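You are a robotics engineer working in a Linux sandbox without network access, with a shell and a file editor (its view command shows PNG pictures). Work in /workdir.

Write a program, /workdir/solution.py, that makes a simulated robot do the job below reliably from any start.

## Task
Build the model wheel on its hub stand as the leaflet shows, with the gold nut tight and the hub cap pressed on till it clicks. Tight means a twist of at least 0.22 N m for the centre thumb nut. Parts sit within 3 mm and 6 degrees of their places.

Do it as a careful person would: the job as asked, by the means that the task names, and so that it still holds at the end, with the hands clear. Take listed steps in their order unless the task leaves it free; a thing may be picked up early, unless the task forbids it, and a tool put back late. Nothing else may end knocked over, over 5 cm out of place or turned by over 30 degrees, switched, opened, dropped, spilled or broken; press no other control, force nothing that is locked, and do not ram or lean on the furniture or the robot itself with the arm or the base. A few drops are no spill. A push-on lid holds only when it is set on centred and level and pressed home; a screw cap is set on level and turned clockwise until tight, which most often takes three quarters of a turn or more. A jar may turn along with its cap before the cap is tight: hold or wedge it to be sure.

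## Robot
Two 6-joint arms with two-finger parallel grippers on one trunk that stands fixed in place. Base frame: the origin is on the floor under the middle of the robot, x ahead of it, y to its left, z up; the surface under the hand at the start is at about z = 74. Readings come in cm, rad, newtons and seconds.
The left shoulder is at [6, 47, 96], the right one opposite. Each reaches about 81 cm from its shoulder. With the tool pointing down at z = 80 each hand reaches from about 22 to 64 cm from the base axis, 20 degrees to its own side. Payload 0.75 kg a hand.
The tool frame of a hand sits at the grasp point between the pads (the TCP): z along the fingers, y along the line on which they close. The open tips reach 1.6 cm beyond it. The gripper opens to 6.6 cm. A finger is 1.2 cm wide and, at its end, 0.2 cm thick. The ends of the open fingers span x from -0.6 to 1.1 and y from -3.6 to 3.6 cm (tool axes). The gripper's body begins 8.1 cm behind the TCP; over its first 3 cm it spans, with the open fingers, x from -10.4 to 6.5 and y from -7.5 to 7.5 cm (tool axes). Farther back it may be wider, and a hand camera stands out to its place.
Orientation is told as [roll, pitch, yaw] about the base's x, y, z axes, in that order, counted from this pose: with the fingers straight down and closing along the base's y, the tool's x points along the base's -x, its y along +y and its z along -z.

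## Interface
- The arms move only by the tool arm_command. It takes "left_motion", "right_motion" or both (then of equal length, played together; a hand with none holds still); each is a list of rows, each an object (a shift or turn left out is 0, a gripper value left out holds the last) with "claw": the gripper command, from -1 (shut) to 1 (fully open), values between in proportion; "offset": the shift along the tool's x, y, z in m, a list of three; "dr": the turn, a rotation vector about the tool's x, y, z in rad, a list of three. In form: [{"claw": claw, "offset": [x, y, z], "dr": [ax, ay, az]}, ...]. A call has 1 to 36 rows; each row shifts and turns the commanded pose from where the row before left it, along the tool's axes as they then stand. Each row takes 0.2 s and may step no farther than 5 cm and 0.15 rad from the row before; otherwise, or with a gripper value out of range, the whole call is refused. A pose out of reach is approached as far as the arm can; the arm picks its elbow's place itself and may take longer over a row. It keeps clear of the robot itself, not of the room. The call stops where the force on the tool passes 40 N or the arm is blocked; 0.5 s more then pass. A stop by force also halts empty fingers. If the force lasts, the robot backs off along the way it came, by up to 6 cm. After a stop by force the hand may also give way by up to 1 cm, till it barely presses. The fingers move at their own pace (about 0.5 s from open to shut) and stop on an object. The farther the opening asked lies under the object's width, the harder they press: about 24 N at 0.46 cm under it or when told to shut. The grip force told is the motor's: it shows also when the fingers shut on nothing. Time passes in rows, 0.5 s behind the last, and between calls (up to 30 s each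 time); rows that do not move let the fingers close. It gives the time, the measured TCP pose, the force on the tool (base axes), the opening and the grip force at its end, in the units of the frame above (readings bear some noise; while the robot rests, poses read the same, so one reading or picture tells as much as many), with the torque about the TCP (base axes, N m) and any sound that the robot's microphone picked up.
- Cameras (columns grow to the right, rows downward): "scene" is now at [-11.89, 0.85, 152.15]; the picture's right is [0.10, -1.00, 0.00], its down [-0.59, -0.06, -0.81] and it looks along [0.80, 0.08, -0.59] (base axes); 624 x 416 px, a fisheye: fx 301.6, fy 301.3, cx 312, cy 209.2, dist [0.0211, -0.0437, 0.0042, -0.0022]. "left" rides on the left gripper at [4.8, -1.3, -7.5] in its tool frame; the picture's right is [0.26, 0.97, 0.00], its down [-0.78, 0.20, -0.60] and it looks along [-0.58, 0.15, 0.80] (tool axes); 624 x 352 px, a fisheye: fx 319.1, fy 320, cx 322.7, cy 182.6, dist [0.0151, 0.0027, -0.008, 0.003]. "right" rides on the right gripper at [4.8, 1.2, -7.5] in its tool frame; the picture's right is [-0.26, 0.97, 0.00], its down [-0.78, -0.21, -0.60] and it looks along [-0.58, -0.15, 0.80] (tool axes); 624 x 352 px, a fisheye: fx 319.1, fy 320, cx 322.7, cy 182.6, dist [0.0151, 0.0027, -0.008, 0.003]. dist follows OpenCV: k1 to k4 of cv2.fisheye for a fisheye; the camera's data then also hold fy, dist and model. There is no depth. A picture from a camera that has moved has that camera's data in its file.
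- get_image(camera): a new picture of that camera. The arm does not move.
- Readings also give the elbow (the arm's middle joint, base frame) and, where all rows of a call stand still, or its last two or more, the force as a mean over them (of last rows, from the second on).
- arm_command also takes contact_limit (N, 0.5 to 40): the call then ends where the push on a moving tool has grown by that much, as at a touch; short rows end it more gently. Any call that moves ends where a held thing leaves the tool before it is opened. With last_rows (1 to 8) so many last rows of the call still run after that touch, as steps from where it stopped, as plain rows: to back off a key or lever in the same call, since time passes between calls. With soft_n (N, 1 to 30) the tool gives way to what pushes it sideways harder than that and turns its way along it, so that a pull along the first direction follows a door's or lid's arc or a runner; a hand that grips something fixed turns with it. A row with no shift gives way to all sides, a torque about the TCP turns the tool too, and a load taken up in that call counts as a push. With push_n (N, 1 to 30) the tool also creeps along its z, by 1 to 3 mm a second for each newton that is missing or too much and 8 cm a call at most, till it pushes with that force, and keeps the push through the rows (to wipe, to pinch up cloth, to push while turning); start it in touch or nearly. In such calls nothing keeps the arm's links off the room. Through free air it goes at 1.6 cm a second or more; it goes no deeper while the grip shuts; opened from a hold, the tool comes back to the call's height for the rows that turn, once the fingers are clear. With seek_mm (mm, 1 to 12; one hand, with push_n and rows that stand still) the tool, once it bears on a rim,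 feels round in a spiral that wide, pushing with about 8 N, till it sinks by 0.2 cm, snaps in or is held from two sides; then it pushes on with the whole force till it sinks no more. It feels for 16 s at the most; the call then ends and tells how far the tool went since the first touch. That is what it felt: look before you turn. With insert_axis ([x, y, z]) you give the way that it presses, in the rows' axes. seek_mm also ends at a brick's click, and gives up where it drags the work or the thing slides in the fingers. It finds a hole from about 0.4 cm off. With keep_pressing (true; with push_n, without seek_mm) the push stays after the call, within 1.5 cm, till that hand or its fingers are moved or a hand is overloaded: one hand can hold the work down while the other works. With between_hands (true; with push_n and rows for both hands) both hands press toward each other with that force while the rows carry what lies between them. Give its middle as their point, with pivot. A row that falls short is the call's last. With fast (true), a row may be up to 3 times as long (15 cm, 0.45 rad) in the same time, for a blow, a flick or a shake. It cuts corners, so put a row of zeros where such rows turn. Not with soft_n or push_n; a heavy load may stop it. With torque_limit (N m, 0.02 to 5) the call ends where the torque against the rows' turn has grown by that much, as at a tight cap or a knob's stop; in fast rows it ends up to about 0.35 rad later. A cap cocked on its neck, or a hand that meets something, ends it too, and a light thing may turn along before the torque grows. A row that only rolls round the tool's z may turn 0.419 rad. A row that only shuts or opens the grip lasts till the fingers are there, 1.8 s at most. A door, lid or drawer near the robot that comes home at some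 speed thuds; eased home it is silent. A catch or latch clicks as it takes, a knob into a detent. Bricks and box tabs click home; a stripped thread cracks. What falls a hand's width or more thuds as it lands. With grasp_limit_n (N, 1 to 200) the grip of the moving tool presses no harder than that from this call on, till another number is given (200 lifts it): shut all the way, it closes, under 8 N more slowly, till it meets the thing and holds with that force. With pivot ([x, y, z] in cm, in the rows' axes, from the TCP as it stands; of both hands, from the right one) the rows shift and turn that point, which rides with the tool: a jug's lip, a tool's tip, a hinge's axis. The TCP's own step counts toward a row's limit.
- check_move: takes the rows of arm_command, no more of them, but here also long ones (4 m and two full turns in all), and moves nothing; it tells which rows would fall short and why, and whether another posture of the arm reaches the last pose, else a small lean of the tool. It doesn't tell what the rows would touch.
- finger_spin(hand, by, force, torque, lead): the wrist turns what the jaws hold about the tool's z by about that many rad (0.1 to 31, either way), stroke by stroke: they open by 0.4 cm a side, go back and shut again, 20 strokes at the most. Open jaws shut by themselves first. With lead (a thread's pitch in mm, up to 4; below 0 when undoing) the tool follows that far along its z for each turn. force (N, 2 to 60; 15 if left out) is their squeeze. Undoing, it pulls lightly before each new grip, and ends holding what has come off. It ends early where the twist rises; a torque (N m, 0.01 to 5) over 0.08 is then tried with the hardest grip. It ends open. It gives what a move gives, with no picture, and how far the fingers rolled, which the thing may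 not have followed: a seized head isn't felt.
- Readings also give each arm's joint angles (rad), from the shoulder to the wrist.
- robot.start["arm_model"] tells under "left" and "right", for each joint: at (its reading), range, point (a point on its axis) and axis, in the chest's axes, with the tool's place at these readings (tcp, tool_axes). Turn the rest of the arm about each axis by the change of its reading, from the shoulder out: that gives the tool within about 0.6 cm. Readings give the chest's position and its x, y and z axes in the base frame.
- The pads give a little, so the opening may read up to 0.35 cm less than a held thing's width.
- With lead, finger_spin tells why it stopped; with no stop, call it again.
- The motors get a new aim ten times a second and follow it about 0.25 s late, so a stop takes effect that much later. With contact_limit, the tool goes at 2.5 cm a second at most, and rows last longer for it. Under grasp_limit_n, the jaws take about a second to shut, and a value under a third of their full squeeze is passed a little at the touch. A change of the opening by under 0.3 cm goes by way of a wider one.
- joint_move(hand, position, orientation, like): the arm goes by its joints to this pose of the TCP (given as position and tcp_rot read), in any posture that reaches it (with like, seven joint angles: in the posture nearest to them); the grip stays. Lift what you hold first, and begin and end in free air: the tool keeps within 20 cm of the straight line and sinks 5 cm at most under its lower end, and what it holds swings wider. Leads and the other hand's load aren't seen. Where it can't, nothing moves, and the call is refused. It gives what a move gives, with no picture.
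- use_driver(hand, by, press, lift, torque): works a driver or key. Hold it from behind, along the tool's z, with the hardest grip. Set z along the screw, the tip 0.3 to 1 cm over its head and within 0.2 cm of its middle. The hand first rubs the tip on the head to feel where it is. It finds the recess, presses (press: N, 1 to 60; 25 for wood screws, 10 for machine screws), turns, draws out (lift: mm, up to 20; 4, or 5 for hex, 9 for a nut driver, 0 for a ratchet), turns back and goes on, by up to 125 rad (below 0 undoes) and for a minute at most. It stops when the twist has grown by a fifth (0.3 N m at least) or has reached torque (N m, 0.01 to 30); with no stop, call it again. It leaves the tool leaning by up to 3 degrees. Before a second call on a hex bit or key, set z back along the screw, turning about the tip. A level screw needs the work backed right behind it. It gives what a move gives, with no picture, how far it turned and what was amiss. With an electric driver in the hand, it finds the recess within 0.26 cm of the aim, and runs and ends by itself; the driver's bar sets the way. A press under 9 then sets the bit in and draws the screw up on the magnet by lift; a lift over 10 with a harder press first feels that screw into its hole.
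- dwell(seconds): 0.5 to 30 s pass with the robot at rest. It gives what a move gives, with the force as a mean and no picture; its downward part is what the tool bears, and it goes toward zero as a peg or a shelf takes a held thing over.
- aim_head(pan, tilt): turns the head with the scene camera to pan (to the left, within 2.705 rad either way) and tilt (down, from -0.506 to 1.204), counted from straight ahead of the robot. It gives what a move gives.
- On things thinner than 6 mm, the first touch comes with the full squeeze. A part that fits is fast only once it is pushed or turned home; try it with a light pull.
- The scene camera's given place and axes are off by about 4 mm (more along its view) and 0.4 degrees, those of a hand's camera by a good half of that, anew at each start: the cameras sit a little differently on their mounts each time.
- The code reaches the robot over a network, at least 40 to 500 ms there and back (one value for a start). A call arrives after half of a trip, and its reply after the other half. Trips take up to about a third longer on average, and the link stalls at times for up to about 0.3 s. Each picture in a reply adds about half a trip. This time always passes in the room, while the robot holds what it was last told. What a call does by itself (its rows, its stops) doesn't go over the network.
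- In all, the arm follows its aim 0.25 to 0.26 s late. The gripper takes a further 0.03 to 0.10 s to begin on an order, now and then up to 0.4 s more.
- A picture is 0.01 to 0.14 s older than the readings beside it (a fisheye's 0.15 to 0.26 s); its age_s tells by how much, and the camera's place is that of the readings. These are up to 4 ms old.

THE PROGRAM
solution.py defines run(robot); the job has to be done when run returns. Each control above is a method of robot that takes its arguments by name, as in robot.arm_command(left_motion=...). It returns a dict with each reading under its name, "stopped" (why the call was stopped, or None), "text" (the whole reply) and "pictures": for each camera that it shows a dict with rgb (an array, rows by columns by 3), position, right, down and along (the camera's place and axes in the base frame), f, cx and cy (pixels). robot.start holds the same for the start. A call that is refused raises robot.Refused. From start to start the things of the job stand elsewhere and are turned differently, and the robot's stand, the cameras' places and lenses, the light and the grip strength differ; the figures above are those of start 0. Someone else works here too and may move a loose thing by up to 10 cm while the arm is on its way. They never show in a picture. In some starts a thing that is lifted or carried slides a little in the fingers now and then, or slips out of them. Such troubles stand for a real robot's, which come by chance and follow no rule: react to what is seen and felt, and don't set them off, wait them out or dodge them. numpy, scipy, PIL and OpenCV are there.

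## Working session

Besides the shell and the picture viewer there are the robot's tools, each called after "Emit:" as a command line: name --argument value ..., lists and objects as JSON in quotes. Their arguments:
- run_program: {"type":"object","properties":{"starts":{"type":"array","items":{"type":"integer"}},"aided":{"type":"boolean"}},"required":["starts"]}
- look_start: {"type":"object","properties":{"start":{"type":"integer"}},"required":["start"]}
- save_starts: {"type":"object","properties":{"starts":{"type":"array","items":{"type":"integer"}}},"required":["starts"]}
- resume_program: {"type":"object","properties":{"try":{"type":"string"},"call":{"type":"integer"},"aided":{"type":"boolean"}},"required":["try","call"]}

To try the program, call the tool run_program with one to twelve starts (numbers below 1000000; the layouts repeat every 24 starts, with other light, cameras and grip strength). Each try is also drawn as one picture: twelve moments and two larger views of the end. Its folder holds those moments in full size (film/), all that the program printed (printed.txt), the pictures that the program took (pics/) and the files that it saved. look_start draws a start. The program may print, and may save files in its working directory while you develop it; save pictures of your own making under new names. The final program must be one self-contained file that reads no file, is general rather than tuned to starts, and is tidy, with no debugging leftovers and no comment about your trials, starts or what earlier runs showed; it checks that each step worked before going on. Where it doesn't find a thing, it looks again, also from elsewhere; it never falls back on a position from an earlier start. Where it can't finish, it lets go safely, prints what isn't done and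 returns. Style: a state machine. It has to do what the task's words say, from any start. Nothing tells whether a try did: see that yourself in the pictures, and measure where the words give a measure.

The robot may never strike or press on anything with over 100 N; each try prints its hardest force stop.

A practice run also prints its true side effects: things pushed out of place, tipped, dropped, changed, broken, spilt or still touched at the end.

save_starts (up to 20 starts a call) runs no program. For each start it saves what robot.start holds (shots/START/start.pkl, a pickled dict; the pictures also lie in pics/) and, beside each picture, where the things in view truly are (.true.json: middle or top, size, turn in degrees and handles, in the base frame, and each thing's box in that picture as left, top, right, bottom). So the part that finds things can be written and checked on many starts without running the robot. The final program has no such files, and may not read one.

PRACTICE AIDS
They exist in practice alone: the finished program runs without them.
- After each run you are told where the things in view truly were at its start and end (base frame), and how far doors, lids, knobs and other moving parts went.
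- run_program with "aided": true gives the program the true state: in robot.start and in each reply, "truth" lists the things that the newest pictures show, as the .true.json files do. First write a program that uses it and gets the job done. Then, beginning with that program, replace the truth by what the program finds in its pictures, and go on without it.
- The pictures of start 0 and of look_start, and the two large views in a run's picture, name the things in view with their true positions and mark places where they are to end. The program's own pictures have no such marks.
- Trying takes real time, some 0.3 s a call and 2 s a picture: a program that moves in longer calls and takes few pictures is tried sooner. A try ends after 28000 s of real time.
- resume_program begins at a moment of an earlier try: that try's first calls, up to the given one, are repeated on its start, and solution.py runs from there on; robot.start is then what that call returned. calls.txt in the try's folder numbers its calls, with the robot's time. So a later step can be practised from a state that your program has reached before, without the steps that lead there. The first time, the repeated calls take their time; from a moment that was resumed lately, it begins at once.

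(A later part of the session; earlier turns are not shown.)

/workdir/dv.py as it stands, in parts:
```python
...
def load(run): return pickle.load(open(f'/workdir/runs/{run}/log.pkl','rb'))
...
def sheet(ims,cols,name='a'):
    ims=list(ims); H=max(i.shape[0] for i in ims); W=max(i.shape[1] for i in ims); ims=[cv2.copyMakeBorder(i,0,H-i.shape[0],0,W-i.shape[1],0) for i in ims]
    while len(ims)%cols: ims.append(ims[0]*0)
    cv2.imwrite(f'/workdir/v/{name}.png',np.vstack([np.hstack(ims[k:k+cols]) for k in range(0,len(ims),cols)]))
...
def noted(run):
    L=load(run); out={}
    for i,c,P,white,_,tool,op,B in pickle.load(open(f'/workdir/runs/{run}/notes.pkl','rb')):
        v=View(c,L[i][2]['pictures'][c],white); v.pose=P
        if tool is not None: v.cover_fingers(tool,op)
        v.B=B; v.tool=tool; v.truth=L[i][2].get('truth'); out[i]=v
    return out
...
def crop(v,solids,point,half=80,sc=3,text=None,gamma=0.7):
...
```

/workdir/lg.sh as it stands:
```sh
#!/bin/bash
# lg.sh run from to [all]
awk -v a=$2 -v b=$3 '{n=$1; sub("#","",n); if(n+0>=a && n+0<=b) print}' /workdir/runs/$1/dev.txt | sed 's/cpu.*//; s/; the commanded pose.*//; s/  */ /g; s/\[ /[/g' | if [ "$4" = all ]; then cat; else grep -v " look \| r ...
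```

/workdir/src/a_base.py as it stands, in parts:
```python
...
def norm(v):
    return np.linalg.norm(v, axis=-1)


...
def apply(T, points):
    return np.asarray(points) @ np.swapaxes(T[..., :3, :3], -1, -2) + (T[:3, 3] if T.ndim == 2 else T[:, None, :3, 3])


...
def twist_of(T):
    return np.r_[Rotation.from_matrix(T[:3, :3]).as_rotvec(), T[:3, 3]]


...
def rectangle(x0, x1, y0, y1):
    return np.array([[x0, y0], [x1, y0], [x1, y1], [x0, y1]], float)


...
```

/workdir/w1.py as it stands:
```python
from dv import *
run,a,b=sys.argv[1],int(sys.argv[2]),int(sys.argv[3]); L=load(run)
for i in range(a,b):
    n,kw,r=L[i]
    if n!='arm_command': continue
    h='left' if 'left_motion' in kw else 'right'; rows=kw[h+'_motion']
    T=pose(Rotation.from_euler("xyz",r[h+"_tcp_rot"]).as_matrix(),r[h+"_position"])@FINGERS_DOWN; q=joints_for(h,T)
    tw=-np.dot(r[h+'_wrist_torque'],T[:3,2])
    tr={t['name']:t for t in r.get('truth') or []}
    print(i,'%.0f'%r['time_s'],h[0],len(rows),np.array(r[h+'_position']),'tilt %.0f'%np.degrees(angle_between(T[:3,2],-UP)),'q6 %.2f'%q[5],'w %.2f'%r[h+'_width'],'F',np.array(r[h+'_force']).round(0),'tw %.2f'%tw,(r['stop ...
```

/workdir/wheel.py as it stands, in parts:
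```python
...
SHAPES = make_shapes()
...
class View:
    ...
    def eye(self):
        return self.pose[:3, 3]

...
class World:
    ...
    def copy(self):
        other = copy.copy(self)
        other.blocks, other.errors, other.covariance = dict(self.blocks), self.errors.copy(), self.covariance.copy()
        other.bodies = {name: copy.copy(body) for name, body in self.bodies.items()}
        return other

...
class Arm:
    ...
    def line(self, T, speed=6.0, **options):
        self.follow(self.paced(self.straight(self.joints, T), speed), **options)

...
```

```bash
cd /workdir && cat >> dv.py <<'E'
def plot(x,y,c=None,size=(330,330),text=''):
    im=np.full((size[1],size[0],3),255,np.uint8); x,y=np.asarray(x,float),np.asarray(y,float)
    (x0,x1),(y0,y1)=np.percentile(x,[0.3,99.7]),np.percentile(y,[0.3,99.7]); fx=lambda v:int(10+(v-x0)/(x1-x0+1e-9)*(size[0]-20)); fy=lambda v:int(size[1]-10-(v-y0)/(y1-y0+1e-9)*(size[1]-40))
    cv2.line(im,(fx(0),0),(fx(0),size[1]),(200,200,200)); cv2.line(im,(0,fy(0)),(size[0],fy(0)),(200,200,200))
    for k in range(len(x)): cv2.circle(im,(fx(x[k]),fy(y[k])),1,(0,0,0) if c is None else [(255,0,0),(0,0,255),(0,160,0),(0,160,200)][int(c[k])],-1)
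    cv2.putText(im,'%s x %.3g..%.3g y %.3g..%.3g'%(text,x0,x1,y0,y1),(3,14),0,0.42,(0,0,0),1); cv2.rectangle(im,(0,0),size,(0,0,0)); return im
E
cat > w6.py <<'E'
from dv import *
D=pickle.load(open('w5.pkl','rb')); g=lambda k,E:np.array([d[k] for d in E])
E=[d for d in D if norm(twist_of(d['S'])[3:])<4 and norm(twist_of(d['S'])[:3])<0.15]
X=g('dc',E)-(g('q',E)-g('q0',E)); Y=g('t',E)-g('t0',E); ims=[]
for j in range(6):
    k=(X[:,j]@Y[:,j])/(X[:,j]@X[:,j]); print(j,'K %.1f res %.3f'%(k,np.std(Y[:,j]-k*X[:,j]))); ims.append(plot(X[:,j]*1000,Y[:,j],text='j%d'%j))
F=[d for d in D if d['ff']<3]
for j in range(6):
    G=[d for d in F if abs(d['q'][j]-d['q0'][j])>0.004 and norm(twist_of(d['S'])[3:])<6]; up=g('q',G)[:,j]>g('q0',G)[:,j]
    ims.append(plot(g('q',G)[:,1],g('t',G)[:,j],up,text='j%d'%j))
sheet(ims,6)
E
python3 w6.py
```

```text
0 K 65.8 res 0.862
1 K 70.9 res 2.778
2 K 170.7 res 2.530
3 K 7.0 res 0.215
4 K -15.9 res 2.262
5 K 4.1 res 0.055
```

View /workdir/v/a.png

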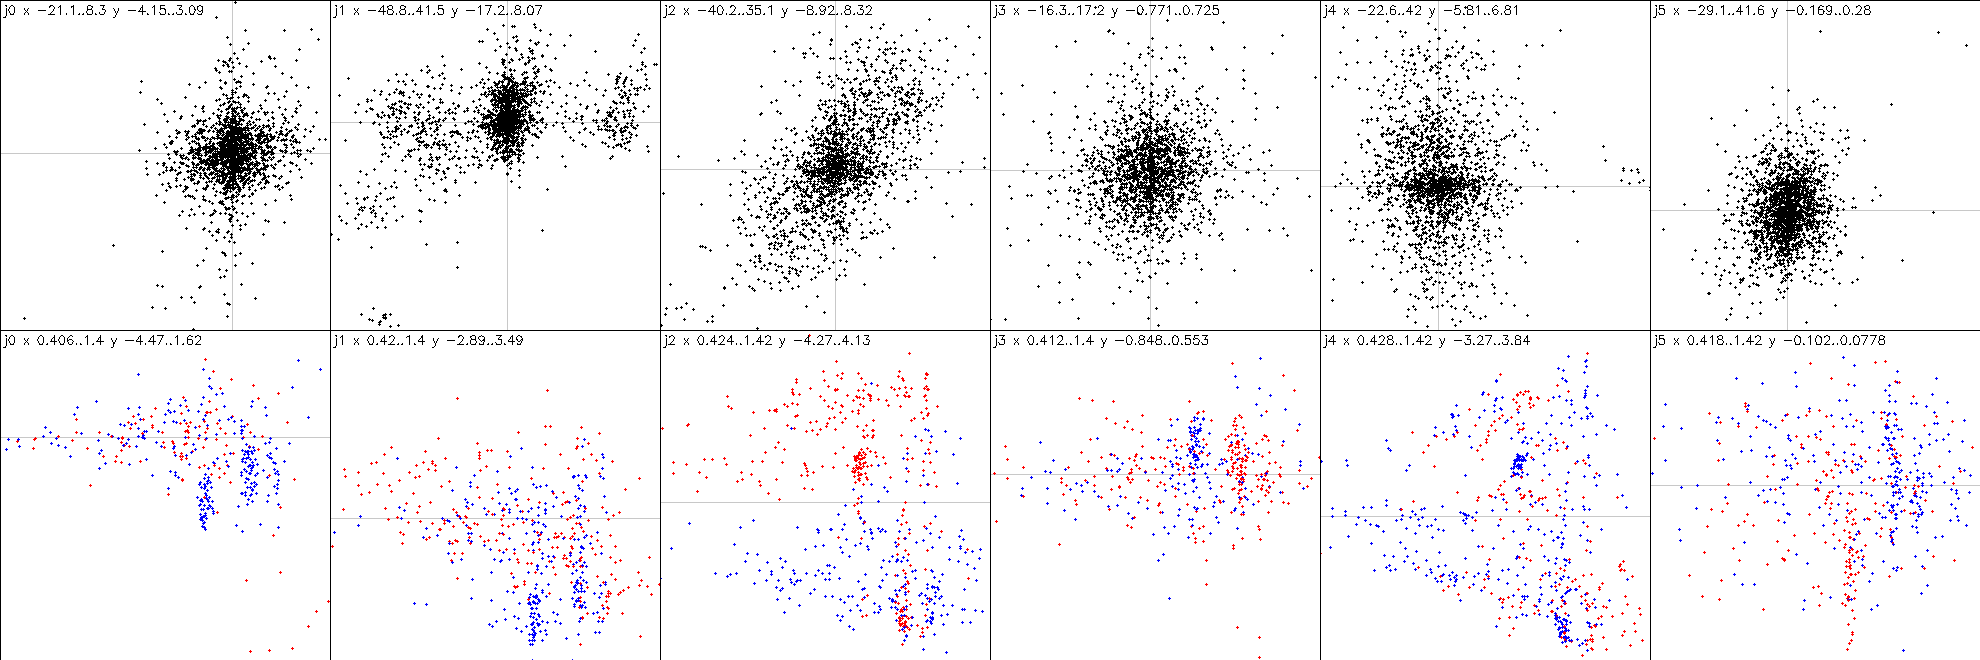

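```bash
cd /workdir && cat > w7.py <<'E'
from dv import *
np.set_printoptions(precision=0,suppress=True)
D=pickle.load(open('w5.pkl','rb')); run,a,b=sys.argv[1],int(sys.argv[2]),int(sys.argv[3]); lead=np.zeros(6)
for d in D:
    if d['run']==run and a<=d['i']<=b:
        dq=d['q']-d['q0']; lead+=d['dc']-dq; print(d['i'],d['h'][0],d['rows'],'q1 %.2f q2 %.2f'%(d['q'][1],d['q'][2]),'dcmd',(d['dc']*1000)[[0,1,2,4]],'dq',(dq*1000)[[0,1,2,4]],'z',d['z'],'w',d['w'])
E
python3 w7.py 010_start11 176 199; python3 w7.py 010_start8 268 277
```

```text
176 l 15 q1 1.28 q2 0.39 dcmd [ 246.  119. -177.  143.] dq [ 241.   85. -168.  143.] z 84.76 w 3.3
177 l 2 q1 1.28 q2 0.38 dcmd [ -4. -16.  -2.   4.] dq [  0.   5. -10.   9.] z 84.77 w 3.3
178 l 1 q1 1.29 q2 0.39 dcmd [0. 0. 0. 0.] dq [ 0.  1. 10. -9.] z 84.4 w 4.4
180 l 15 q1 1.20 q2 0.55 dcmd [-247.  -65.  159. -138.] dq [-245.  -87.  162. -136.] z 84.42 w 4.4
182 l 4 q1 1.22 q2 0.53 dcmd [ 1.  9. -4. 13.] dq [  1.  16. -15.  16.] z 83.79 w 4.4
183 l 1 q1 1.21 q2 0.53 dcmd [0. 0. 0. 0.] dq [-1. -0.  0. -1.] z 83.81 w 3.3
184 l 15 q1 1.31 q2 0.35 dcmd [ 252.   77. -156.  117.] dq [ 247.   93. -184.  149.] z 84.07 w 3.3
185 l 2 q1 1.31 q2 0.34 dcmd [ -4.  -1. -33.  28.] dq [-2.  2. -7.  7.] z 84.09 w 3.3
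186 l 1 q1 1.31 q2 0.33 dcmd [0. 0. 0. 0.] dq [  1.   1. -10.  -0.] z 84.35 w 4.4
188 l 15 q1 1.19 q2 0.57 dcmd [-244. -104.  224. -186.] dq [-240. -126.  234. -190.] z 84.69 w 4.4
190 l 4 q1 1.18 q2 0.58 dcmd [  1. -34.  23. -14.] dq [-0. -3. 14. -8.] z 84.4 w 4.4
191 l 1 q1 1.18 q2 0.58 dcmd [0. 0. 0. 0.] dq [ 0. -1.  0.  0.] z 84.42 w 3.3
192 l 15 q1 1.29 q2 0.37 dcmd [ 248.  141. -218.  176.] dq [ 243.  109. -213.  181.] z 84.7 w 3.3
193 l 2 q1 1.29 q2 0.37 dcmd [ -3. -15.  -3.   5.] dq [-0. -0. -1.  2.] z 84.72 w 3.3
194 l 1 q1 1.29 q2 0.36 dcmd [0. 0. 0. 0.] dq [-0.  2. -5.  2.] z 84.72 w 4.4
196 l 15 q1 1.19 q2 0.58 dcmd [-248.  -83.  195. -170.] dq [-245. -104.  216. -187.] z 84.15 w 4.4
198 l 4 q1 1.20 q2 0.53 dcmd [  2. -13.  -9.   8.] dq [ -0.   8. -52.  39.] z 85.29 w 4.4
199 l 1 q1 1.20 q2 0.53 dcmd [ 0. -0.  0. -0.] dq [ 3.  0. -0.  1.] z 85.28 w 1.1
268 r 4 q1 1.19 q2 0.54 dcmd [ -2.  -7.  22. -10.] dq [ -2.   1.  17. -10.] z 83.18 w 4.4
269 r 1 q1 1.19 q2 0.53 dcmd [ 0.  0.  0. -0.] dq [ 0.  0. -1. -2.] z 83.18 w 3.29
270 r 23 q1 1.26 q2 0.38 dcmd [  83.   84. -165.  125.] dq [  78.   76. -150.  127.] z 83.12 w 3.3
271 r 2 q1 1.27 q2 0.38 dcmd [ -3. -22.  10.   2.] dq [-0.  4. -8.  6.] z 83.13 w 3.3
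272 r 1 q1 1.27 q2 0.37 dcmd [-0.  0.  0. -0.] dq [-0.  1. -3.  2.] z 83.16 w 4.4
274 r 27 q1 1.27 q2 0.35 dcmd [-84.  28. -43.  29.] dq [-84.  -2. -28.  20.] z 84.17 w 4.4
276 r 4 q1 1.26 q2 0.37 dcmd [  7. -44.  47. -24.] dq [  2.  -3.  28. -15.] z 83.46 w 4.4
277 r 1 q1 1.26 q2 0.37 dcmd [0. 0. 0. 0.] dq [ 1.  0. -2.  1.] z 83.49 w 3.3
```

```bash
cd /workdir && cat > w8.py <<'E'
from dv import *
D=pickle.load(open('w5.pkl','rb')); g=lambda k,E:np.array([d[k] for d in E])
E=[d for d in D if norm(twist_of(d['S'])[3:])<5 and norm(twist_of(d['S'])[:3])<0.15 and d['rows']>1]
R=(g('q',E)-g('q0',E)-g('dc',E))*1000; q=g('q',E); dc=g('dc',E)*1000; held=g('ff',E)>3
ims=[plot(q[:,2],R[:,j],held,(450,380),'res j%d vs q2'%j) for j in (1,2,4)]+[plot(dc[:,j],(R+dc)[:,j],q[:,2]<0.7,(450,380),'dq vs dc j%d'%j) for j in (1,2,4)]
sheet(ims,3)
L=load('010_start11')
for i in (196,198): print(L[i][1]['left_motion'][-4:], L[i][2]['left_joint angles'])
E
python3 w8.py
```

```text
[{'offset': [0.00028571951150226484, -0.0005096937796747802, 0.0002898855703057279], 'dr': [-0.0613304297454597, -0.0031735604968126424, -0.10719066401145441]}, {'offset': [0.00018663772271196422, -0.00039041111509364513, 0.0002084598803972426], 'dr': [-0.049200334143104395, -0.0028550494331502784, -0.08582273266602873]}, {'offset': [8.614642533316897e-05, -0.00019507418096335717, 9.748394813350103e-05], 'dr': [-0.024625236954205314, -0.0014751076600945487, -0.04291231441957026]}, {}] [1.012, 0.995, 0.0, 0.771, -0.405, 1.031, 1.035]
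[{'offset': [-0.0012207847247920256, 7.105906615867408e-05, -2.533228061466275e-05], 'dr': [-0.0007218357230675473, -0.0006289849086896164, 0.0004758079834997465]}, {'offset': [-0.003480667374529105, -0.0006456951352381957, -0.004836553226949718], 'dr': [0.0045065333057012, -0.0047555578688681915, 0.0006902309600939004]}, {'offset': [-0.0026455589609014397, -0.0004865026645024839, -0.0035108868508644518], 'dr': [0.0036167803281283283, -0.0037968372926708346, -0.0015160644309296567]}, {}] [1.012, 1.0, 0.0, 0.723, -0.4, 1.068, 1.018]
```

View /workdir/v/a.png

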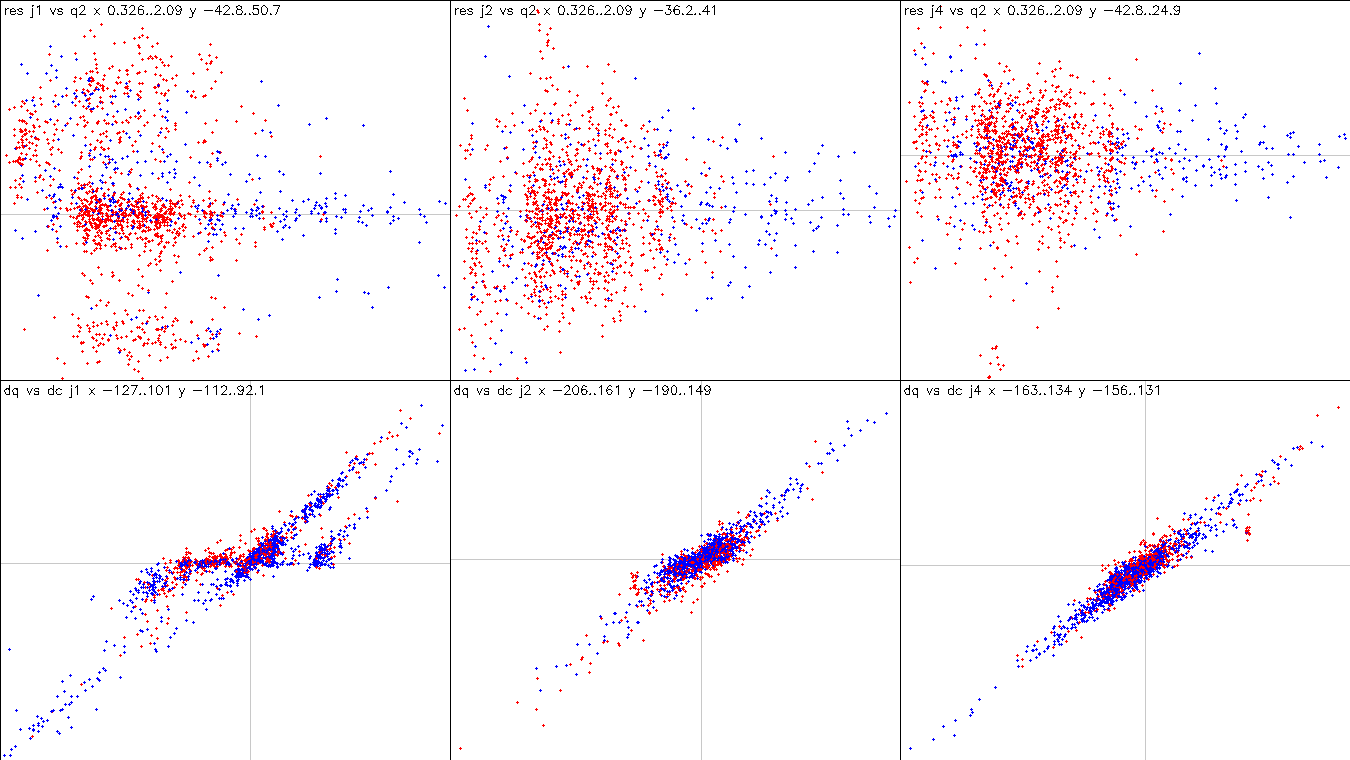

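```bash
cd /workdir && cat > w9.py <<'E'
from dv import *
D=pickle.load(open('w5.pkl','rb')); g=lambda k,E:np.array([d[k] for d in E])
def sc(d): return 15*np.sin(d['q'][2])   # cm of reach per rad of elbow
for d in D:
    d['r']=(d['q']-d['q0']-d['dc']); d['rad']=d['r'][4]*sc(d)*2*10  # mm, from the pitch joint
    d['step']=norm(twist_of(d['S'])[3:]); d['turn']=norm(twist_of(d['S'])[:3])
free=lambda d: d['turn']<0.15 and d['step']<6
for lo,hi in ((-1,1e-9),(1e-9,0.05),(0.05,0.2),(0.2,0.5),(0.5,1),(1,2),(2,6)):
    E=[d for d in D if lo<d['step']<=hi and free(d)]
    if E: R=g('r',E)*1000; print(lo,hi,len(E),'mad sd mrad',1.48*np.median(abs(R-np.median(R,0)),0))
for j in (0,3,4,5):
    P=np.array([(a['r'][j],b['r'][j]) for a,b in zip(D,D[1:]) if a['run']==b['run'] and a['h']==b['h'] and free(a) and free(b) and a['step']>0 and b['step']>0]); P=P[abs(P).max(1)<0.03]
    print('joint',j,len(P),'corr %.2f'%np.corrcoef(P.T)[0,1])
E=[d for d in D if free(d) and d['step']>0]; R=g('r',E); R=R[abs(R[:,[0,2,3,4,5]]).max(1)<0.04]; print(np.corrcoef(R.T))
# residual as a twist of the tool, with the shoulder's share taken out
E
python3 w9.py
```

```text
-1 1e-09 439 mad sd mrad [0.48 1.48 3.02 1.79 3.25 2.42]
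1e-09 0.05 63 mad sd mrad [1.   3.16 6.13 3.63 5.89 6.05]
0.05 0.2 95 mad sd mrad [1.44 2.2  3.99 2.81 4.25 4.43]
0.2 0.5 197 mad sd mrad [2.06 4.73 9.44 3.28 6.35 4.06]
0.5 1 348 mad sd mrad [2.32 6.21 9.17 3.49 6.98 5.35]
1 2 545 mad sd mrad [ 2.88 23.05 13.39  4.19  7.41  5.23]
2 6 396 mad sd mrad [ 2.64 39.4  14.25  3.39  8.29  5.17]
joint 0 1142 corr -0.10
joint 3 1141 corr -0.25
joint 4 1124 corr -0.32
joint 5 1132 corr -0.22
[[ 1.    0.02 -0.03 -0.22  0.03  0.23]
 [ 0.02  1.   -0.13  0.07 -0.04 -0.02]
 [-0.03 -0.13  1.   -0.04 -0.76 -0.  ]
 [-0.22  0.07 -0.04  1.    0.04 -0.62]
 [ 0.03 -0.04 -0.76  0.04  1.    0.  ]
 [ 0.23 -0.02 -0.   -0.62  0.    1.  ]]
```

```bash
cd /workdir && ./lg.sh 010_start11 345 409 all | cut -c1-150| tail -42; python3 w1.py 010_start11 402 410; ./lg.sh 010_start11 452 700 | grep -v "^ #" | cut -c1-140 | head -70
```

```text
345 638 look insert [41.87 -2.68 81.97] seen 0.75 shown 0.50 tilt 2/13 err [-0.13 0.22 0.57] dyaw 1 off [0.18 0.01 1.51] 2 w 0.48
348 641 look insert [41.96 -2.83 82.56] seen 0.78 shown 0.49 tilt 1/15 err [-0.14 0.17 0.56] dyaw 0 off [0.11 -0.19 2.11] 0 w 0.48
353 647 look insert [41.66 -2.71 81.92] seen 0.78 shown 0.48 tilt 0/15 err [-0.14 0.19 0.62] dyaw 1 off [0.03 0.11 1.47] 0 w 0.48
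356 651 look insert [42.01 -2.67 82.75] seen 0.79 shown 0.48 tilt 0/16 err [-0.09 0.13 0.55] dyaw 0 off [0.26 -0.16 2.3 ] 0 w 0.48
361 657 look insert [41.91 -2.52 81.96] seen 0.73 shown 0.50 tilt 0/16 err [-0.19 0.18 0.56] dyaw 1 off [0.35 0.02 1.51] 1 w 0.51
364 660 look insert [41.6 -2.87 82.55] seen 0.78 shown 0.49 tilt 0/16 err [-0.1 0.13 0.55] dyaw 1 off [-0.13 0.07 2.1 ] 0 w 0.48
369 667 look insert [41.77 -2.69 81.99] seen 0.75 shown 0.48 tilt 0/16 err [-0.13 0.11 0.59] dyaw 1 off [0.12 0.03 1.54] 1 w 0.48
372 670 look insert [41.8 -2.66 82.39] seen 0.77 shown 0.48 tilt 1/15 err [-0.2 0.14 0.59] dyaw 0 off [0.15 0.02 1.94] 0 w 0.48
377 676 look insert [41.81 -2.56 81.96] seen 0.67 shown 0.48 tilt 1/16 err [-0.19 0.14 0.56] dyaw 1 off [0.26 0.06 1.51] 1 w 0.48
380 680 look insert [41.97 -2.75 82.79] seen 0.80 shown 0.49 tilt 0/16 err [-0.13 0.15 0.59] dyaw 1 off [0.18 -0.17 2.34] 1 w 0.48
385 686 look insert [41.75 -2.68 81.96] seen 0.75 shown 0.48 tilt 0/15 err [-0.15 0.12 0.56] dyaw 1 off [0.11 0.06 1.51] 1 w 0.48
388 689 look insert [41.67 -2.67 82.62] seen 0.78 shown 0.48 tilt 0/16 err [-0.13 0.13 0.52] dyaw 1 off [0.07 0.13 2.17] 0 w 0.48
394 697 look insert [41.49 -2.62 81.32] seen 0.79 shown 0.48 tilt 0/16 err [-0.21 0.18 0.62] dyaw 1 off [0.02 0.29 0.87] 1 w 0.48
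397 701 look insert [41.98 -2.89 82.51] seen 0.77 shown 0.49 tilt 0/15 err [-0.22 0.11 0.61] dyaw 1 off [0.07 -0.27 2.06] 1 w 0.48
 #402 the right tool went since the first touch: [-0.01, 0.02, -0.38]
403 724 look insert [41.96 -2.62 81.74] seen 0.63 shown 0.50 tilt 3/16 err [-0.24 0.08 0.64] dyaw 3 off [0.33 -0.06 1.29] 4 w 0.53
403 724 !! fit: the insert doesn't go home
403 724 fit insert 
404 725 recover insert 
406 731 look insert [43.73 -23.88 77.29] seen 0.72 shown 0.49 tilt 2/17 err [0.23 0.22 0.69] dyaw 1
406 731 carry insert 
408 735 !! set_down: the right arm stopped: stopped in row 7 (right hand): the force on the tool passed its limit at 40 N (the readings are from after
 #408 stopped in row 7 (right hand): the force on the tool passed its limit at 40 N (the readings are from after the stop)
408 735 set_down insert 
409 736 recover insert 
402 724 r 3 [41.56 -3.05 82.47] tilt 14 q6 -1.80 w 0.53 F [-10.  -6.   8.] tw -0.21  {'push_n': 8, 'seek_mm': 3} 
404 725 r 1 [41.58 -3.04 82.48] tilt 14 q6 -1.81 w 0.53 F [-9. -5.  8.] tw -0.14   
405 731 r 23 [ 44.28 -23.83  78.11] tilt 19 q6 0.06 w 0.48 F [ 1. -0. 15.] tw 0.06   
407 733 r 6 [ 44.37 -23.33  78.08] tilt 16 q6 0.08 w 0.48 F [ 8. -2.  7.] tw 0.00   
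408 735 r 7 [ 44.47 -23.08  78.09] tilt 16 q6 0.07 w 0.48 F [3. 2. 4.] tw 0.06 stopped in row 7 (right hand): the force  
409 736 r 1 [ 44.47 -23.08  78.1 ] tilt 16 q6 0.07 w 0.48 F [2. 2. 2.] tw 0.01   
453 805 inspect insert++ insert [31.84 -26.57 74.78] seen 0.70 shown 0.84 tilt 161/16 err [0.44 0.03 -1.02] dyaw -1 
453 805 prepare insert++ right cost 16.4 final 0 open 4.7 tilt 28 pitch 135 
457 814 !! pick: the fingers met something over the insert
457 814 pick insert++ w 4.73 
459 817 recover insert++ 
463 822 inspect insert++ insert [31.86 -26.49 74.77] seen 0.96 shown 0.70 tilt 164/16 err [0.46 0.11 -1.03] dyaw 1 
463 822 prepare insert++ right cost 16.5 final 0 open 4.7 tilt 30 pitch 135 
469 833 pick insert++ w 2.71 
471 838 carry insert++ 
476 847 set_down insert++ 
481 859 !! inspect: no insert at the place where it was believed to be
481 859 inspect insert++ 
484 865 new insert [39.92 17.04 76.21] seen 0.00 shown 0.00 tilt 0/90 err [1.12 0.74 -0.39] dyaw -167
484 865 search insert++ 
488 872 inspect insert+++ insert [62.85 -30.42 76.22] seen 0.76 shown 1.00 tilt 0/0 err [0.25 0.38 0.02] dyaw 0 
488 872 prepare insert+++ right cost 0.4 final 1 open 2.4 tilt 22 pitch 23 
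494 884 pick insert+++ w 0.48 
496 887 carry insert+++ 
505 899 fit insert+++ 
508 904 release insert+++ 
510 906 verify insert+++ 
510 906 accept insert+++ 
514 913 inspect insert++++ insert [52.58 -48.24 75.15] seen 0.79 shown 0.83 tilt 128/127 err [0.28 0.16 0.15] dyaw 3 
514 913 prepare insert++++ right cost 8.3 final 0 open 2.4 tilt 53 pitch 75 
515 919 !! pick: the right arm stopped: stopped in row 16 (right hand): the arm was blocked
515 919 pick insert++++ w 6.60 
515 919 recover insert++++ 
515 919 prepare insert++++ right cost 8.3 final 0 open 2.4 tilt 53 pitch 75 
519 925 !! pick: the fingers met something over the insert
519 925 pick insert++++ w 2.38 
521 928 recover insert++++ 
522 929 !! inspect: the right arm stopped: stopped in row 4 (right hand): the force on the tool passed its limit at 40 N (the readings are f
522 929 inspect insert+++++ insert [39.92 17.03 76.21] seen 0.00 shown 0.00 tilt 0/90 err [1.12 0.73 -0.39] dyaw -178 
524 932 recover insert+++++ 
525 933 !! inspect: the right arm stopped: stopped in row 4 (right hand): the arm was blocked
525 933 inspect insert+++++ insert [39.92 17.03 76.21] seen 0.00 shown 0.00 tilt 0/90 err [1.12 0.73 -0.39] dyaw -178 
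525 933 recover insert+++++ 
529 939 inspect insert insert [42.7 -21.77 76.22] seen 0.84 shown 1.00 tilt 0/0 err [0.1 0.13 0.02] dyaw 1 
529 939 prepare insert right cost 0.9 final 1 open 2.4 tilt 7 pitch 7 
535 950 pick insert w 0.48 
537 954 carry insert 
555 977 fit insert 
558 981 release insert 
560 983 verify insert 
560 983 accept insert 
564 991 inspect insert++++ insert [52.94 -48.16 74.98] seen 0.89 shown 0.86 tilt 129/127 err [0.34 0.14 -0.02] dyaw -2 
564 991 prepare insert++++ right cost 8.6 final 0 open 2.4 tilt 54 pitch 75 
568 1003 !! pick: the fingers met something over the insert
568 1003 pick insert++++ w 2.40 
570 1006 recover insert++++ 
571 1008 !! inspect: the right arm stopped: stopped in row 5 (right hand): the force on the tool passed its limit at 40 N (the readings are 
571 1008 inspect insert++++ insert [52.96 -48.17 74.97] seen 0.50 shown 0.95 tilt 128/127 err [0.36 0.13 -0.03] dyaw -1 
573 1010 recover insert++++ 
574 1012 !! inspect: the right arm stopped: stopped in row 3 (right hand): the arm was blocked
574 1012 inspect insert+++++ insert [39.93 17.03 76.21] seen 0.00 shown 0.00 tilt 0/90 err [1.13 0.73 -0.39] dyaw -178 
574 1012 recover insert+++++ 
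579 1022 inspect insert+++++ insert [38.68 16.57 76.42] seen 0.73 shown 0.97 tilt 93/90 err [-0.12 0.27 -0.18] dyaw 11 
579 1022 prepare insert+++++ left cost 1.0 final 1 open 2.4 tilt 63 pitch 30 
585 1034 pick insert+++++ w 0.48 
587 1038 carry insert+++++ 
596 1050 fit insert+++++ 
599 1055 release insert+++++ 
601 1056 verify insert+++++ 
601 1056 accept insert+++++ 
606 1067 inspect insert++++ insert [52.97 -48.06 75.26] seen 0.60 shown 0.81 tilt 133/127 err [0.37 0.24 0.26] dyaw -1 
606 1067 prepare insert++++ right cost 8.7 final 0 open 2.4 tilt 58 pitch 75 
607 1075 !! pick: the right arm stopped: stopped in row 26 (right hand): the arm was blocked (forearm on something outside)
607 1075 pick insert++++ w 6.60 
607 1075 recover insert++++ 
607 1075 prepare insert++++ right cost 8.7 final 0 open 2.4 tilt 58 pitch 75 
```

```bash
cd /workdir && ./lg.sh 010_start11 326 344 all | cut -c1-140; ./lg.sh 010_start11 449 453 all | cut -c1-140; cat > w10.py <<'E'
from dv import *
run=sys.argv[1]; V=noted(run); ims=[]; raw=[]
for a in sys.argv[2:]:
    i,n=a.split(':'); v=V[int(i)]; k,T,_,_=v.B[n]; p=apply(T,SHAPES[k].middle); half=int(np.clip(v.focal[0]*5/norm(p-v.eye),40,120)); sc=max(1,round(160/half))
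    r=lambda im:cv2.resize(im,(320,320),interpolation=cv2.INTER_AREA)
    ims.append(r(crop(v,[(SHAPES[k],T)],p,half,sc+1,i))); raw.append(r(crop(v,[],p,half,sc+1,i)))
sheet(raw+ims,len(ims))
E
grep -n " look " runs/010_start11/dev.txt | awk '{print $1}' | cut -d: -f2 | awk '$1>325 && $1<346' | tr '\n' ' '
```

```text
328 610 set_down insert+ 
330 613 look insert [36.22 -18.64 76.34] seen 0.80 shown 1.00 tilt 2/0 err [0.12 0.16 0.14] dyaw 1
330 613 rec insert 0.85 flat
332 617 look insert [36.21 -18.64 76.33] seen 0.63 shown 1.00 tilt 2/0 err [0.11 0.16 0.13] dyaw 1
332 617 rec insert 0.76 flat
332 617 inspect insert insert [36.25 -18.73 76.22] seen 0.66 shown 1.00 tilt 0/0 err [0.15 0.07 0.02] dyaw 2 
332 617 prepare insert right cost 0.3 final 1 open 2.4 tilt 0 pitch 0 
334 621 look insert [36.24 -18.7 76.25] seen 0.60 shown 0.97 tilt 0/0 err [0.14 0.1 0.05] dyaw 2
337 626 pick insert w 0.48 
339 630 look insert [41.32 -3.01 82.98] seen 0.60 shown 0.53 tilt 9/1 err [-0.08 0.19 0.18] dyaw 1 off [-0.45 0.38 2.54] 9 w 0.48
339 630 carry insert 
341 632 look insert [41.99 -2.71 82.93] seen 0.70 shown 0.44 tilt 4/9 err [-0.01 0.19 0.53] dyaw 0 off [0.2 -0.08 2.48] 4 w 0.48
451 802 look insert [31.7 -26.54 75.9 ] seen 0.87 shown 1.00 tilt 17/16 err [0.3 0.06 0.1 ] dyaw -2
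451 802 rec insert 0.69 tilt 148
453 805 look insert [31.7 -26.54 75.9 ] seen 0.16 shown 0.98 tilt 17/16 err [0.3 0.06 0.1 ] dyaw -2
453 805 rec insert 0.76 tilt 161
453 805 inspect insert++ insert [31.84 -26.57 74.78] seen 0.70 shown 0.84 tilt 161/16 err [0.44 0.03 -1.02] dyaw -1 
453 805 prepare insert++ right cost 16.4 final 0 open 4.7 tilt 28 pitch 135 
330 332 334 339 341 345 
```

```bash
cd /workdir && python3 w10.py 010_start11 339:insert 341:insert 345:insert 451:insert++ 453:insert++; python3 w1.py 010_start11 335 345
```

```text
335 623 r 5 [ 36.63 -18.84  79.45] tilt 2 q6 -0.15 w 2.40 F [1. 1. 3.] tw 0.05   
336 625 r 6 [ 36.51 -18.74  77.98] tilt 2 q6 -0.14 w 2.40 F [2. 1. 4.] tw 0.04   
337 626 r 1 [ 36.48 -18.75  77.89] tilt 1 q6 -0.14 w 0.48 F [3. 2. 6.] tw 0.02   
338 630 r 20 [41.06 -3.48 84.51] tilt 2 q6 -1.95 w 0.48 F [ -9. -10.   0.] tw -0.01   
340 632 r 5 [41.53 -3.11 83.92] tilt 7 q6 -1.87 w 0.48 F [11. 13. -2.] tw 0.04   
342 635 r 5 [41.42 -3.21 82.96] tilt 11 q6 -1.81 w 0.48 F [10. 13. -2.] tw 0.02   
343 636 r 4 [41.3  -3.17 82.99] tilt 11 q6 -1.81 w 0.48 F [ 6.  9. -2.] tw 0.01   
344 638 r 5 [41.36 -3.11 82.8 ] tilt 11 q6 -1.79 w 0.48 F [-3. -5. 10.] tw -0.03   
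```

View /workdir/v/a.png

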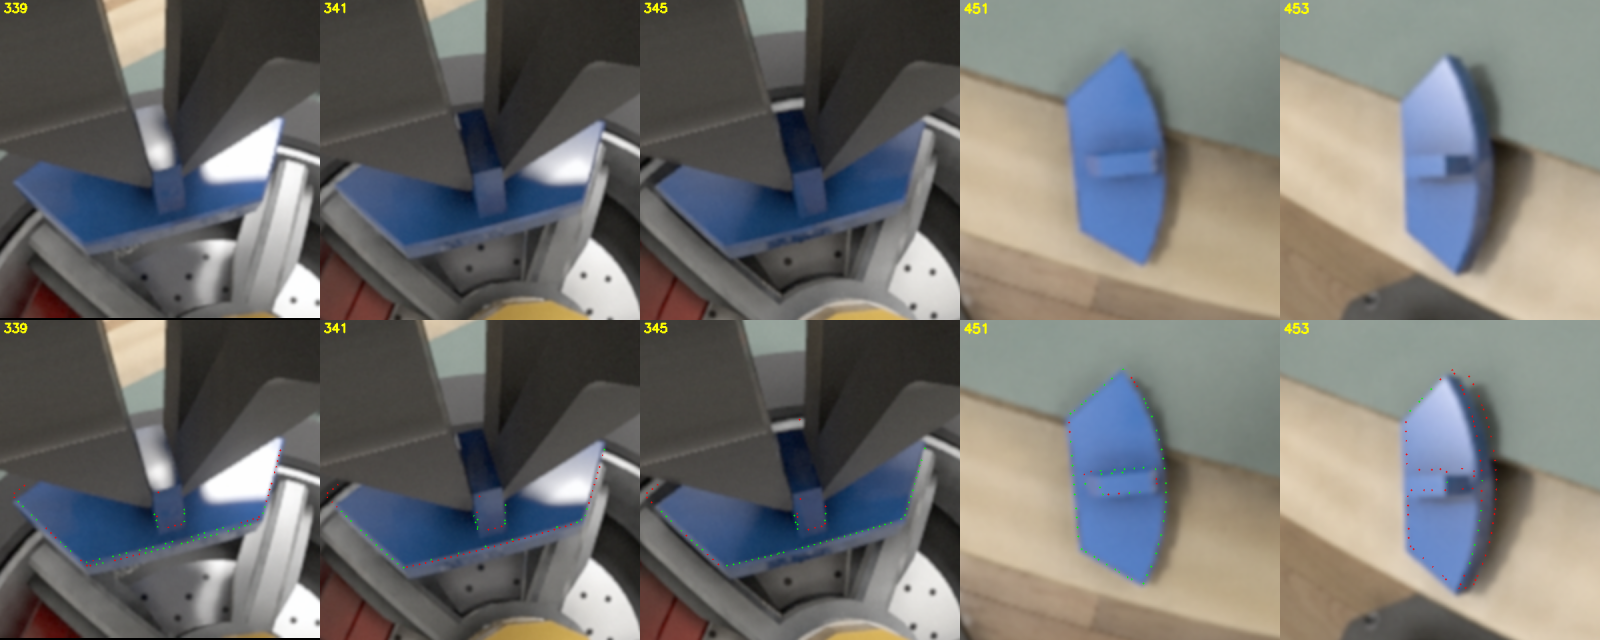

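```bash
cd /workdir && cat src/b_vision.py
```

```text
# --------------------------------------------------------------------------------------------- vision

FEWEST_MARKS = 10


def soft(x):
    return np.clip(0.5 + x, 0, 1)


def sample(image, pixels):
    column, row = pixels.reshape(len(pixels), -1, 2).astype(np.float32).transpose(2, 0, 1)
    values = cv2.remap(image, column, row, cv2.INTER_LINEAR, borderMode=cv2.BORDER_REPLICATE)
    return values.reshape(pixels.shape[:-1] + image.shape[2:])


class View:
    """One fisheye picture and the pose that its camera is believed to have had."""

    def __init__(self, camera, picture, white):
        self.camera, self.white, self.joints = camera, white, None
        self.image = cv2.GaussianBlur(np.asarray(picture["rgb"], np.float32), (0, 0), 0.7)
        self.size = np.array(self.image.shape[1::-1])
        left, _, right = np.linalg.svd(np.array([picture["right"], picture["down"], picture["along"]]).T)
        self.told = self.pose = pose(left @ right, picture["position"])
        self.focal = np.array([picture["f"], picture["fy"]])
        self.centre = np.array([picture["cx"], picture["cy"]])
        self.lens = np.r_[np.array(picture["dist"])[::-1], 1.0]
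        self.covered = np.zeros(self.image.shape[:2], np.uint8)

    @property
    def eye(self):
        return self.pose[:3, 3]

    def pixels(self, points):
        local = (np.asarray(points) - self.eye) @ self.pose[:3, :3]
        off_axis = np.maximum(norm(local[..., :2]), 1e-9)
        angle = np.arctan2(off_axis, local[..., 2])
        bent = angle * np.polyval(self.lens, np.minimum(angle, 1.35) ** 2)
        return local[..., :2] * (bent / off_axis)[..., None] * self.focal + self.centre

    def rays(self, pixels):
        flat = (np.asarray(pixels, float) - self.centre) / self.focal
        angle = bent = np.maximum(norm(flat), 1e-9)
        for _ in range(6):
            angle = bent / np.polyval(self.lens, np.minimum(angle, 1.35) ** 2)
        local = np.concatenate([flat * (np.sin(angle) / bent)[..., None], np.cos(angle)[..., None]], -1)
        return local @ self.pose[:3, :3].T

    def meets(self, pixels, z):
        """Where the rays of pixels meet a level plane."""
        rays = self.rays(pixels)
        return self.eye + rays * ((z - self.eye[2]) / np.minimum(rays[..., 2], -1e-3))[..., None]

    def silhouette(self, shape, T):
        mask = np.zeros_like(self.covered)
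        for corners in (16 * self.pixels(apply(T, shape.triangles.reshape(-1, 3)))).astype(np.int32).reshape(-1, 3, 2):
            cv2.fillConvexPoly(mask, corners, 1, shift=4)
        return mask

    def cover_fingers(self, tool, opening):
        shares = np.linspace(0, 1, 5)[:, None, None]
        for cuts in finger_cuts(opening):
            slices = np.concatenate([a + shares * (b - a) for a, b in zip(cuts, cuts[1:])])
            for pair in zip(slices, slices[1:]):
                corners = self.pixels(apply(tool, np.concatenate(pair))).round().astype(np.int32)
                cv2.fillConvexPoly(self.covered, cv2.convexHull(corners), 1)
        self.covered = cv2.dilate(self.covered, np.ones((7, 7), np.uint8))

    def shows(self, pixels):
        inside = np.all((pixels > 3) & (pixels < self.size - 4), -1)
        column, row = np.moveaxis(np.clip(pixels, 0, self.size - 1).round().astype(int), -1, 0)
        return inside & (self.covered[row, column] == 0)

    def colours(self, pixels):
        return sample(self.image, pixels)

    def likeness(self, colours, tone):
        """From 0 to 1, how well colours fit a tone; hues count from that of the mat."""
        logs = np.log((colours + 6) / (self.white + 6))
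        red, blue = logs[..., 0] - logs[..., 1], logs[..., 2] - logs[..., 1]
        if tone == RED:
            return soft((red + 0.8 * blue - 0.5) / 0.3)
        if tone == BLUE:
            return soft((blue - red - 0.35) / 0.3)
        if tone == GOLD:
            return soft((-blue - 0.55) / 0.2) * soft((0.3 - red - 0.8 * blue) / 0.2)
        if tone == GREEN:
            return soft((0.075 - np.hypot(red, 0.6 * blue)) / 0.05)
        if tone == GREY:
            return soft((red - 0.05) / 0.05) * soft((0.26 - red + blue) / 0.14) * soft((0.12 + red - blue) / 0.1)
        return np.ones(red.shape)


class Marks:
    """The points at which a posed shape should show edges in a view, and the edges found near them."""

    def __init__(self, view, shape, T, occluders=(), spacing=3, masked=True):
        self.view, self.shape = view, shape
        eye = apply(inverse(T), view.eye)
        front_a, front_b = [np.sum((eye - shape.points) * side, 1) > 0 for side in (shape.side_a, shape.side_b)]
        outline = front_a != front_b
        i = np.nonzero(outline | (shape.crease & front_a))[0]
        pixels = view.pixels(apply(T, shape.points[i]))
        keep = np.unique((pixels // spacing) @ [1, 4096], return_index=True)[1]
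        i, pixels = i[keep], pixels[keep]
        self.total = max(len(i), 1)
        keep = view.shows(pixels) if masked else np.all((pixels > 3) & (pixels < view.size - 4), -1)
        for other, where in ((shape, T), *occluders):
            back = inverse(where)
            keep[keep] = ~other.hides(apply(back, view.eye), apply(back @ T, shape.points[i[keep]]))
        self.index, self.outline = i[keep], outline[i[keep]]
        self.place(T)

    def __len__(self):
        return len(self.index)

    def place(self, T):
        points = self.shape.points[self.index]
        self.pixels = self.view.pixels(apply(T, points))
        slopes = np.stack([self.view.pixels(apply(T, points + step)) - self.pixels for step in 1e-3 * np.eye(3)], 2) / 1e-3
        along = unit(np.einsum("nij,nj->ni", slopes, self.shape.along[self.index]))
        normal = np.c_[-along[:, 1], along[:, 0]]
        gain = np.einsum("ni,nij->nj", normal, slopes)
        sign = np.where(np.sum(gain * (self.shape.side_a + self.shape.side_b)[self.index], 1) < 0, -1, 1)[:, None]
        self.normal, gain = normal * sign, gain * sign
        self.gain = np.c_[np.cross(points, gain), gain]
        return self

    def scan(self, reach):
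        """Measures the edge strength across each mark, favouring outlines that have the thing's tone inside."""
        steps = np.arange(-reach - 3, reach + 3.01, 0.5)
        across = self.pixels[:, None] + self.normal[:, None] * steps[:, None]
        along = (self.normal[:, ::-1] * [1.5, -1.5])[:, None]
        colours = sum(self.view.colours(across + k * along) for k in (-1, 0, 1)) / 3
        change = (colours[:, 2:] - colours[:, :-2])[:, 3:-3]
        level = gaussian_filter1d(colours, 5, axis=1, mode="nearest")[:, 4:-4] + 6
        brightness = np.sum(change * unit(level), 2) ** 2
        strength = np.sqrt(brightness + 25 * np.maximum(np.sum(change ** 2, 2) - brightness, 0)) / (norm(level) + 60)
        likeness = self.view.likeness(colours, self.shape.tone)
        self.steps, self.strength = steps[4:-4], strength
        self.inside, self.outside = likeness[:, :-8], likeness[:, 8:]
        peaks = (strength >= maximum_filter1d(strength, 3, axis=1)) & (strength > 0.022)
        peaks[:, [0, -1]] = False
        self.peaks = peaks * np.minimum(strength / 0.09, 1) * (0.25 + 0.75 * self.inside)
        return self

    def match(self, expected, width):
        """Offsets of the likeliest edges near the expected offsets, and how much to trust each."""
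        scores = self.peaks * np.exp(-0.5 * ((self.steps - expected[:, None]) / width) ** 2)
        rows, best = np.arange(len(self)), np.clip(scores.argmax(1), 1, len(self.steps) - 2)
        a, b, c = [self.strength[rows, best + k] for k in (-1, 0, 1)]
        offsets = self.steps[best] + 0.5 * np.clip(0.5 * (a - c) / np.minimum(a - 2 * b + c, -1e-9), -1, 1)
        return offsets, self.peaks[rows, best] / (1 + ((offsets - expected) / (0.6 * width)) ** 4)

    def evidence(self, twist, width):
        """Normal equations for a twist from the marks' pose; outlines may all be a little wide or narrow."""
        offsets, weights = self.match(self.gain @ twist, width)
        rows = np.c_[self.gain, self.outline]
        H, b = rows.T @ (rows * weights[:, None]) / 0.6, rows.T @ (weights * offsets) / 0.6
        share = H[:6, 6] / (H[6, 6] + 0.4 ** -2)
        return H[:6, :6] - np.outer(share, H[6, :6]), b[:6] - share * b[6]

    def support(self, twist=np.zeros(6)):
        """For each mark, from 0 to 1, how well the picture bears it out."""
        return self.match(self.gain @ twist, 1.6)[1]

    def contrast(self):
        """From -1 to 1, how much more the thing's tone shows inside its outline than outside."""
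        column = len(self.steps) // 2
        return np.sum((self.inside - self.outside)[self.outline, column]) / max(self.outline.sum(), 1)

    def agreement(self, twist=np.zeros(6)):
        weights = np.where(self.outline, 1.0, 0.4)
        return weights @ self.support(twist) / max(weights.sum(), 1e-9)


def hunt(marks, gains, rounds=(3.0, 2.2, 1.6, 1.2)):
    """Searches widely for the unit-variance unknowns that put most marks on edges; gains are in pixels."""
    random = np.random.RandomState(0)
    pick = np.linspace(0, len(gains) - 1, min(len(gains), 260)).astype(int)
    peaks, gains, steps = np.concatenate([m.peaks for m in marks])[pick], gains[pick].astype(np.float32), marks[0].steps
    count = gains.shape[1]
    trials = np.r_[np.zeros((1, count)), 1.1 * random.randn(1500, count)]
    for blur in rounds:
        field = np.minimum(gaussian_filter1d(peaks, 2 * blur, axis=1) * 5 * blur, 1)
        field = np.pad(field - 0.7 * field.mean(1, keepdims=True), ((0, 0), (1, 1))).astype(np.float32)
        columns = np.clip(((gains @ trials.T.astype(np.float32) - steps[0]) * 2 + 1.5).astype(np.int32), 0, len(steps) + 1)
        scores = np.take_along_axis(field, columns, 1).sum(0) - 0.7 * np.sum(trials ** 2, 1)
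        best = trials[np.argsort(-scores)[:30]]
        spread = np.linalg.cholesky(np.linalg.inv(gains.T @ gains / len(gains) * count / blur ** 2 + 2 * np.eye(count)))
        trials = np.r_[best, best[random.randint(30, size=700)] + random.randn(700, count) @ spread.T]
    return best[0]


class Fit:
    """Twists for several sightings of shapes, drawn from their joint prior toward the edges in the pictures."""

    def __init__(self, poses, prior):
        self.poses, self.prior, self.posterior = poses, prior, prior
        self.H, self.b, self.twists = np.zeros_like(prior), np.zeros(len(prior)), np.zeros((len(poses), 6))

    def posed(self, k):
        return self.poses[k] @ twisted(self.twists[k])

    def capture(self, marks):
        """Searches as widely as the doubt asks for. Marks are given by the number of their sighting."""
        rows = np.concatenate([np.arange(6 * k, 6 * k + 6) for k in marks])
        values, vectors = np.linalg.eigh(self.posterior[np.ix_(rows, rows)])
        root = vectors * np.sqrt(np.maximum(values, 0))
        gains = np.concatenate([m.gain @ root[6 * i:6 * i + 6] for i, m in enumerate(marks.values())])
        blur = np.percentile(norm(gains), 80)
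        if blur > 1.0:
            modes = np.linalg.svd(gains, full_matrices=False)[2][:6].T
            scans = [m.scan(int(min(3 * blur + 3, 45))) for m in marks.values()]
            self.twists[list(marks)] += (root @ modes @ hunt(scans, gains @ modes)).reshape(-1, 6)
        self.settle({k: m.place(self.posed(k)).scan(5) for k, m in marks.items()}, (2.5, 2.0, 1.5, 1.4))

    def settle(self, marks, widths):
        """Draws the marks onto edges ever more tightly, drops sightings that don't agree, and tells how all agree."""
        origin = self.twists.copy()
        for width in widths:
            for k, m in marks.items():
                s, moved = slice(6 * k, 6 * k + 6), self.twists[k] - origin[k]
                self.H[s, s], self.b[s] = 0, 0
                if len(m) >= FEWEST_MARKS and (width != widths[-1] or m.agreement(moved) > 0.4):
                    self.H[s, s], self.b[s] = m.evidence(moved, width)
                    self.b[s] += self.H[s, s] @ origin[k]
            self.posterior = self.prior @ np.linalg.inv(np.eye(len(self.b)) + self.H @ self.prior)
            self.twists = (self.posterior @ self.b).reshape(-1, 6)
        return {k: m.agreement(self.twists[k] - origin[k]) for k, m in marks.items() if len(m) >= FEWEST_MARKS}

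    def finish(self, marks):
        return self.settle({k: m.scan(3) if len(m) else m for k, m in marks.items()}, (1.5, 1.2, 1.1))
```

```bash
cd /workdir && nproc && free -g | head -2 && df -h . | tail -1 && cp wheel.py wheel010.py && cat > replay.py <<'E'
# replays a logged run with the code that made it, and keeps the model before every look / recognition
import sys,os,importlib
from dv import *
import wheel
def pack(w):
    d=copy.copy(w.copy().__dict__); d['bodies']={n:{k:v for k,v in b.__dict__.items() if k!='shape'} for n,b in w.bodies.items()}
    return copy.deepcopy(d)
class Rep:
    class Refused(Exception): pass
    def __init__(s,L): s.L=L; s.i=0; s.start=L[0][2]
    def __getattr__(s,n):
        def call(**kw):
            s.i+=1
            if s.i>=len(s.L) or s.L[s.i][0]!=n: raise SystemExit
            return s.L[s.i][2]
        return call
if __name__=='__main__':
    run=sys.argv[1]; L=load(run); rb=Rep(L); out=[]
    class J(Job):
        def advance(s,st): s.st=st.__name__; return super().advance(st)
        def look(s,doubt=None,frame=np.eye(4)):
            r=L[rb.i+1][2]; out.append(dict(what='look',run=run,i=rb.i+1,state=s.st,world=pack(s.world),name=s.name,doubt=doubt,frame=frame,hand=s.arm.hand,picture=r['pictures'][s.arm.hand],truth=r.get('truth'),built=list(s.built)))
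            return super().look(doubt,frame)
    rec=wheel.recognise
    def recognise(w,views,name):
        out.append(dict(what='rec',run=run,i=rb.i,world=pack(w),name=name,views=[copy.copy(v.__dict__) for v in views],truth=L[rb.i][2].get('truth'))); return rec(w,views,name)
    wheel.recognise=recognise; wheel.print=lambda *a:None
    try: J(rb).run()
    except SystemExit: pass
    print(run,rb.i,len(L),len(out)); os.makedirs('bench',exist_ok=True); pickle.dump(out,open(f'bench/{run}.pkl','wb'))
E
time (for s in 8 0 6 9 10 11; do python3 replay.py 010_start$s & done; wait); du -sh bench
```

```text
2
               total        used        free      shared  buff/cache   available
Mem:               3           0           3           0           0           3
/dev/vda        252G  3.3G   78G   5% /
010_start11 68 632 26
010_start9 176 1070 59
010_start0 409 410 137
010_start6 751 752 223
010_start10 612 613 182
010_start8 599 600 174
907M	bench
real	2m38.265s
user	5m5.200s
sys	0m4.647s
```

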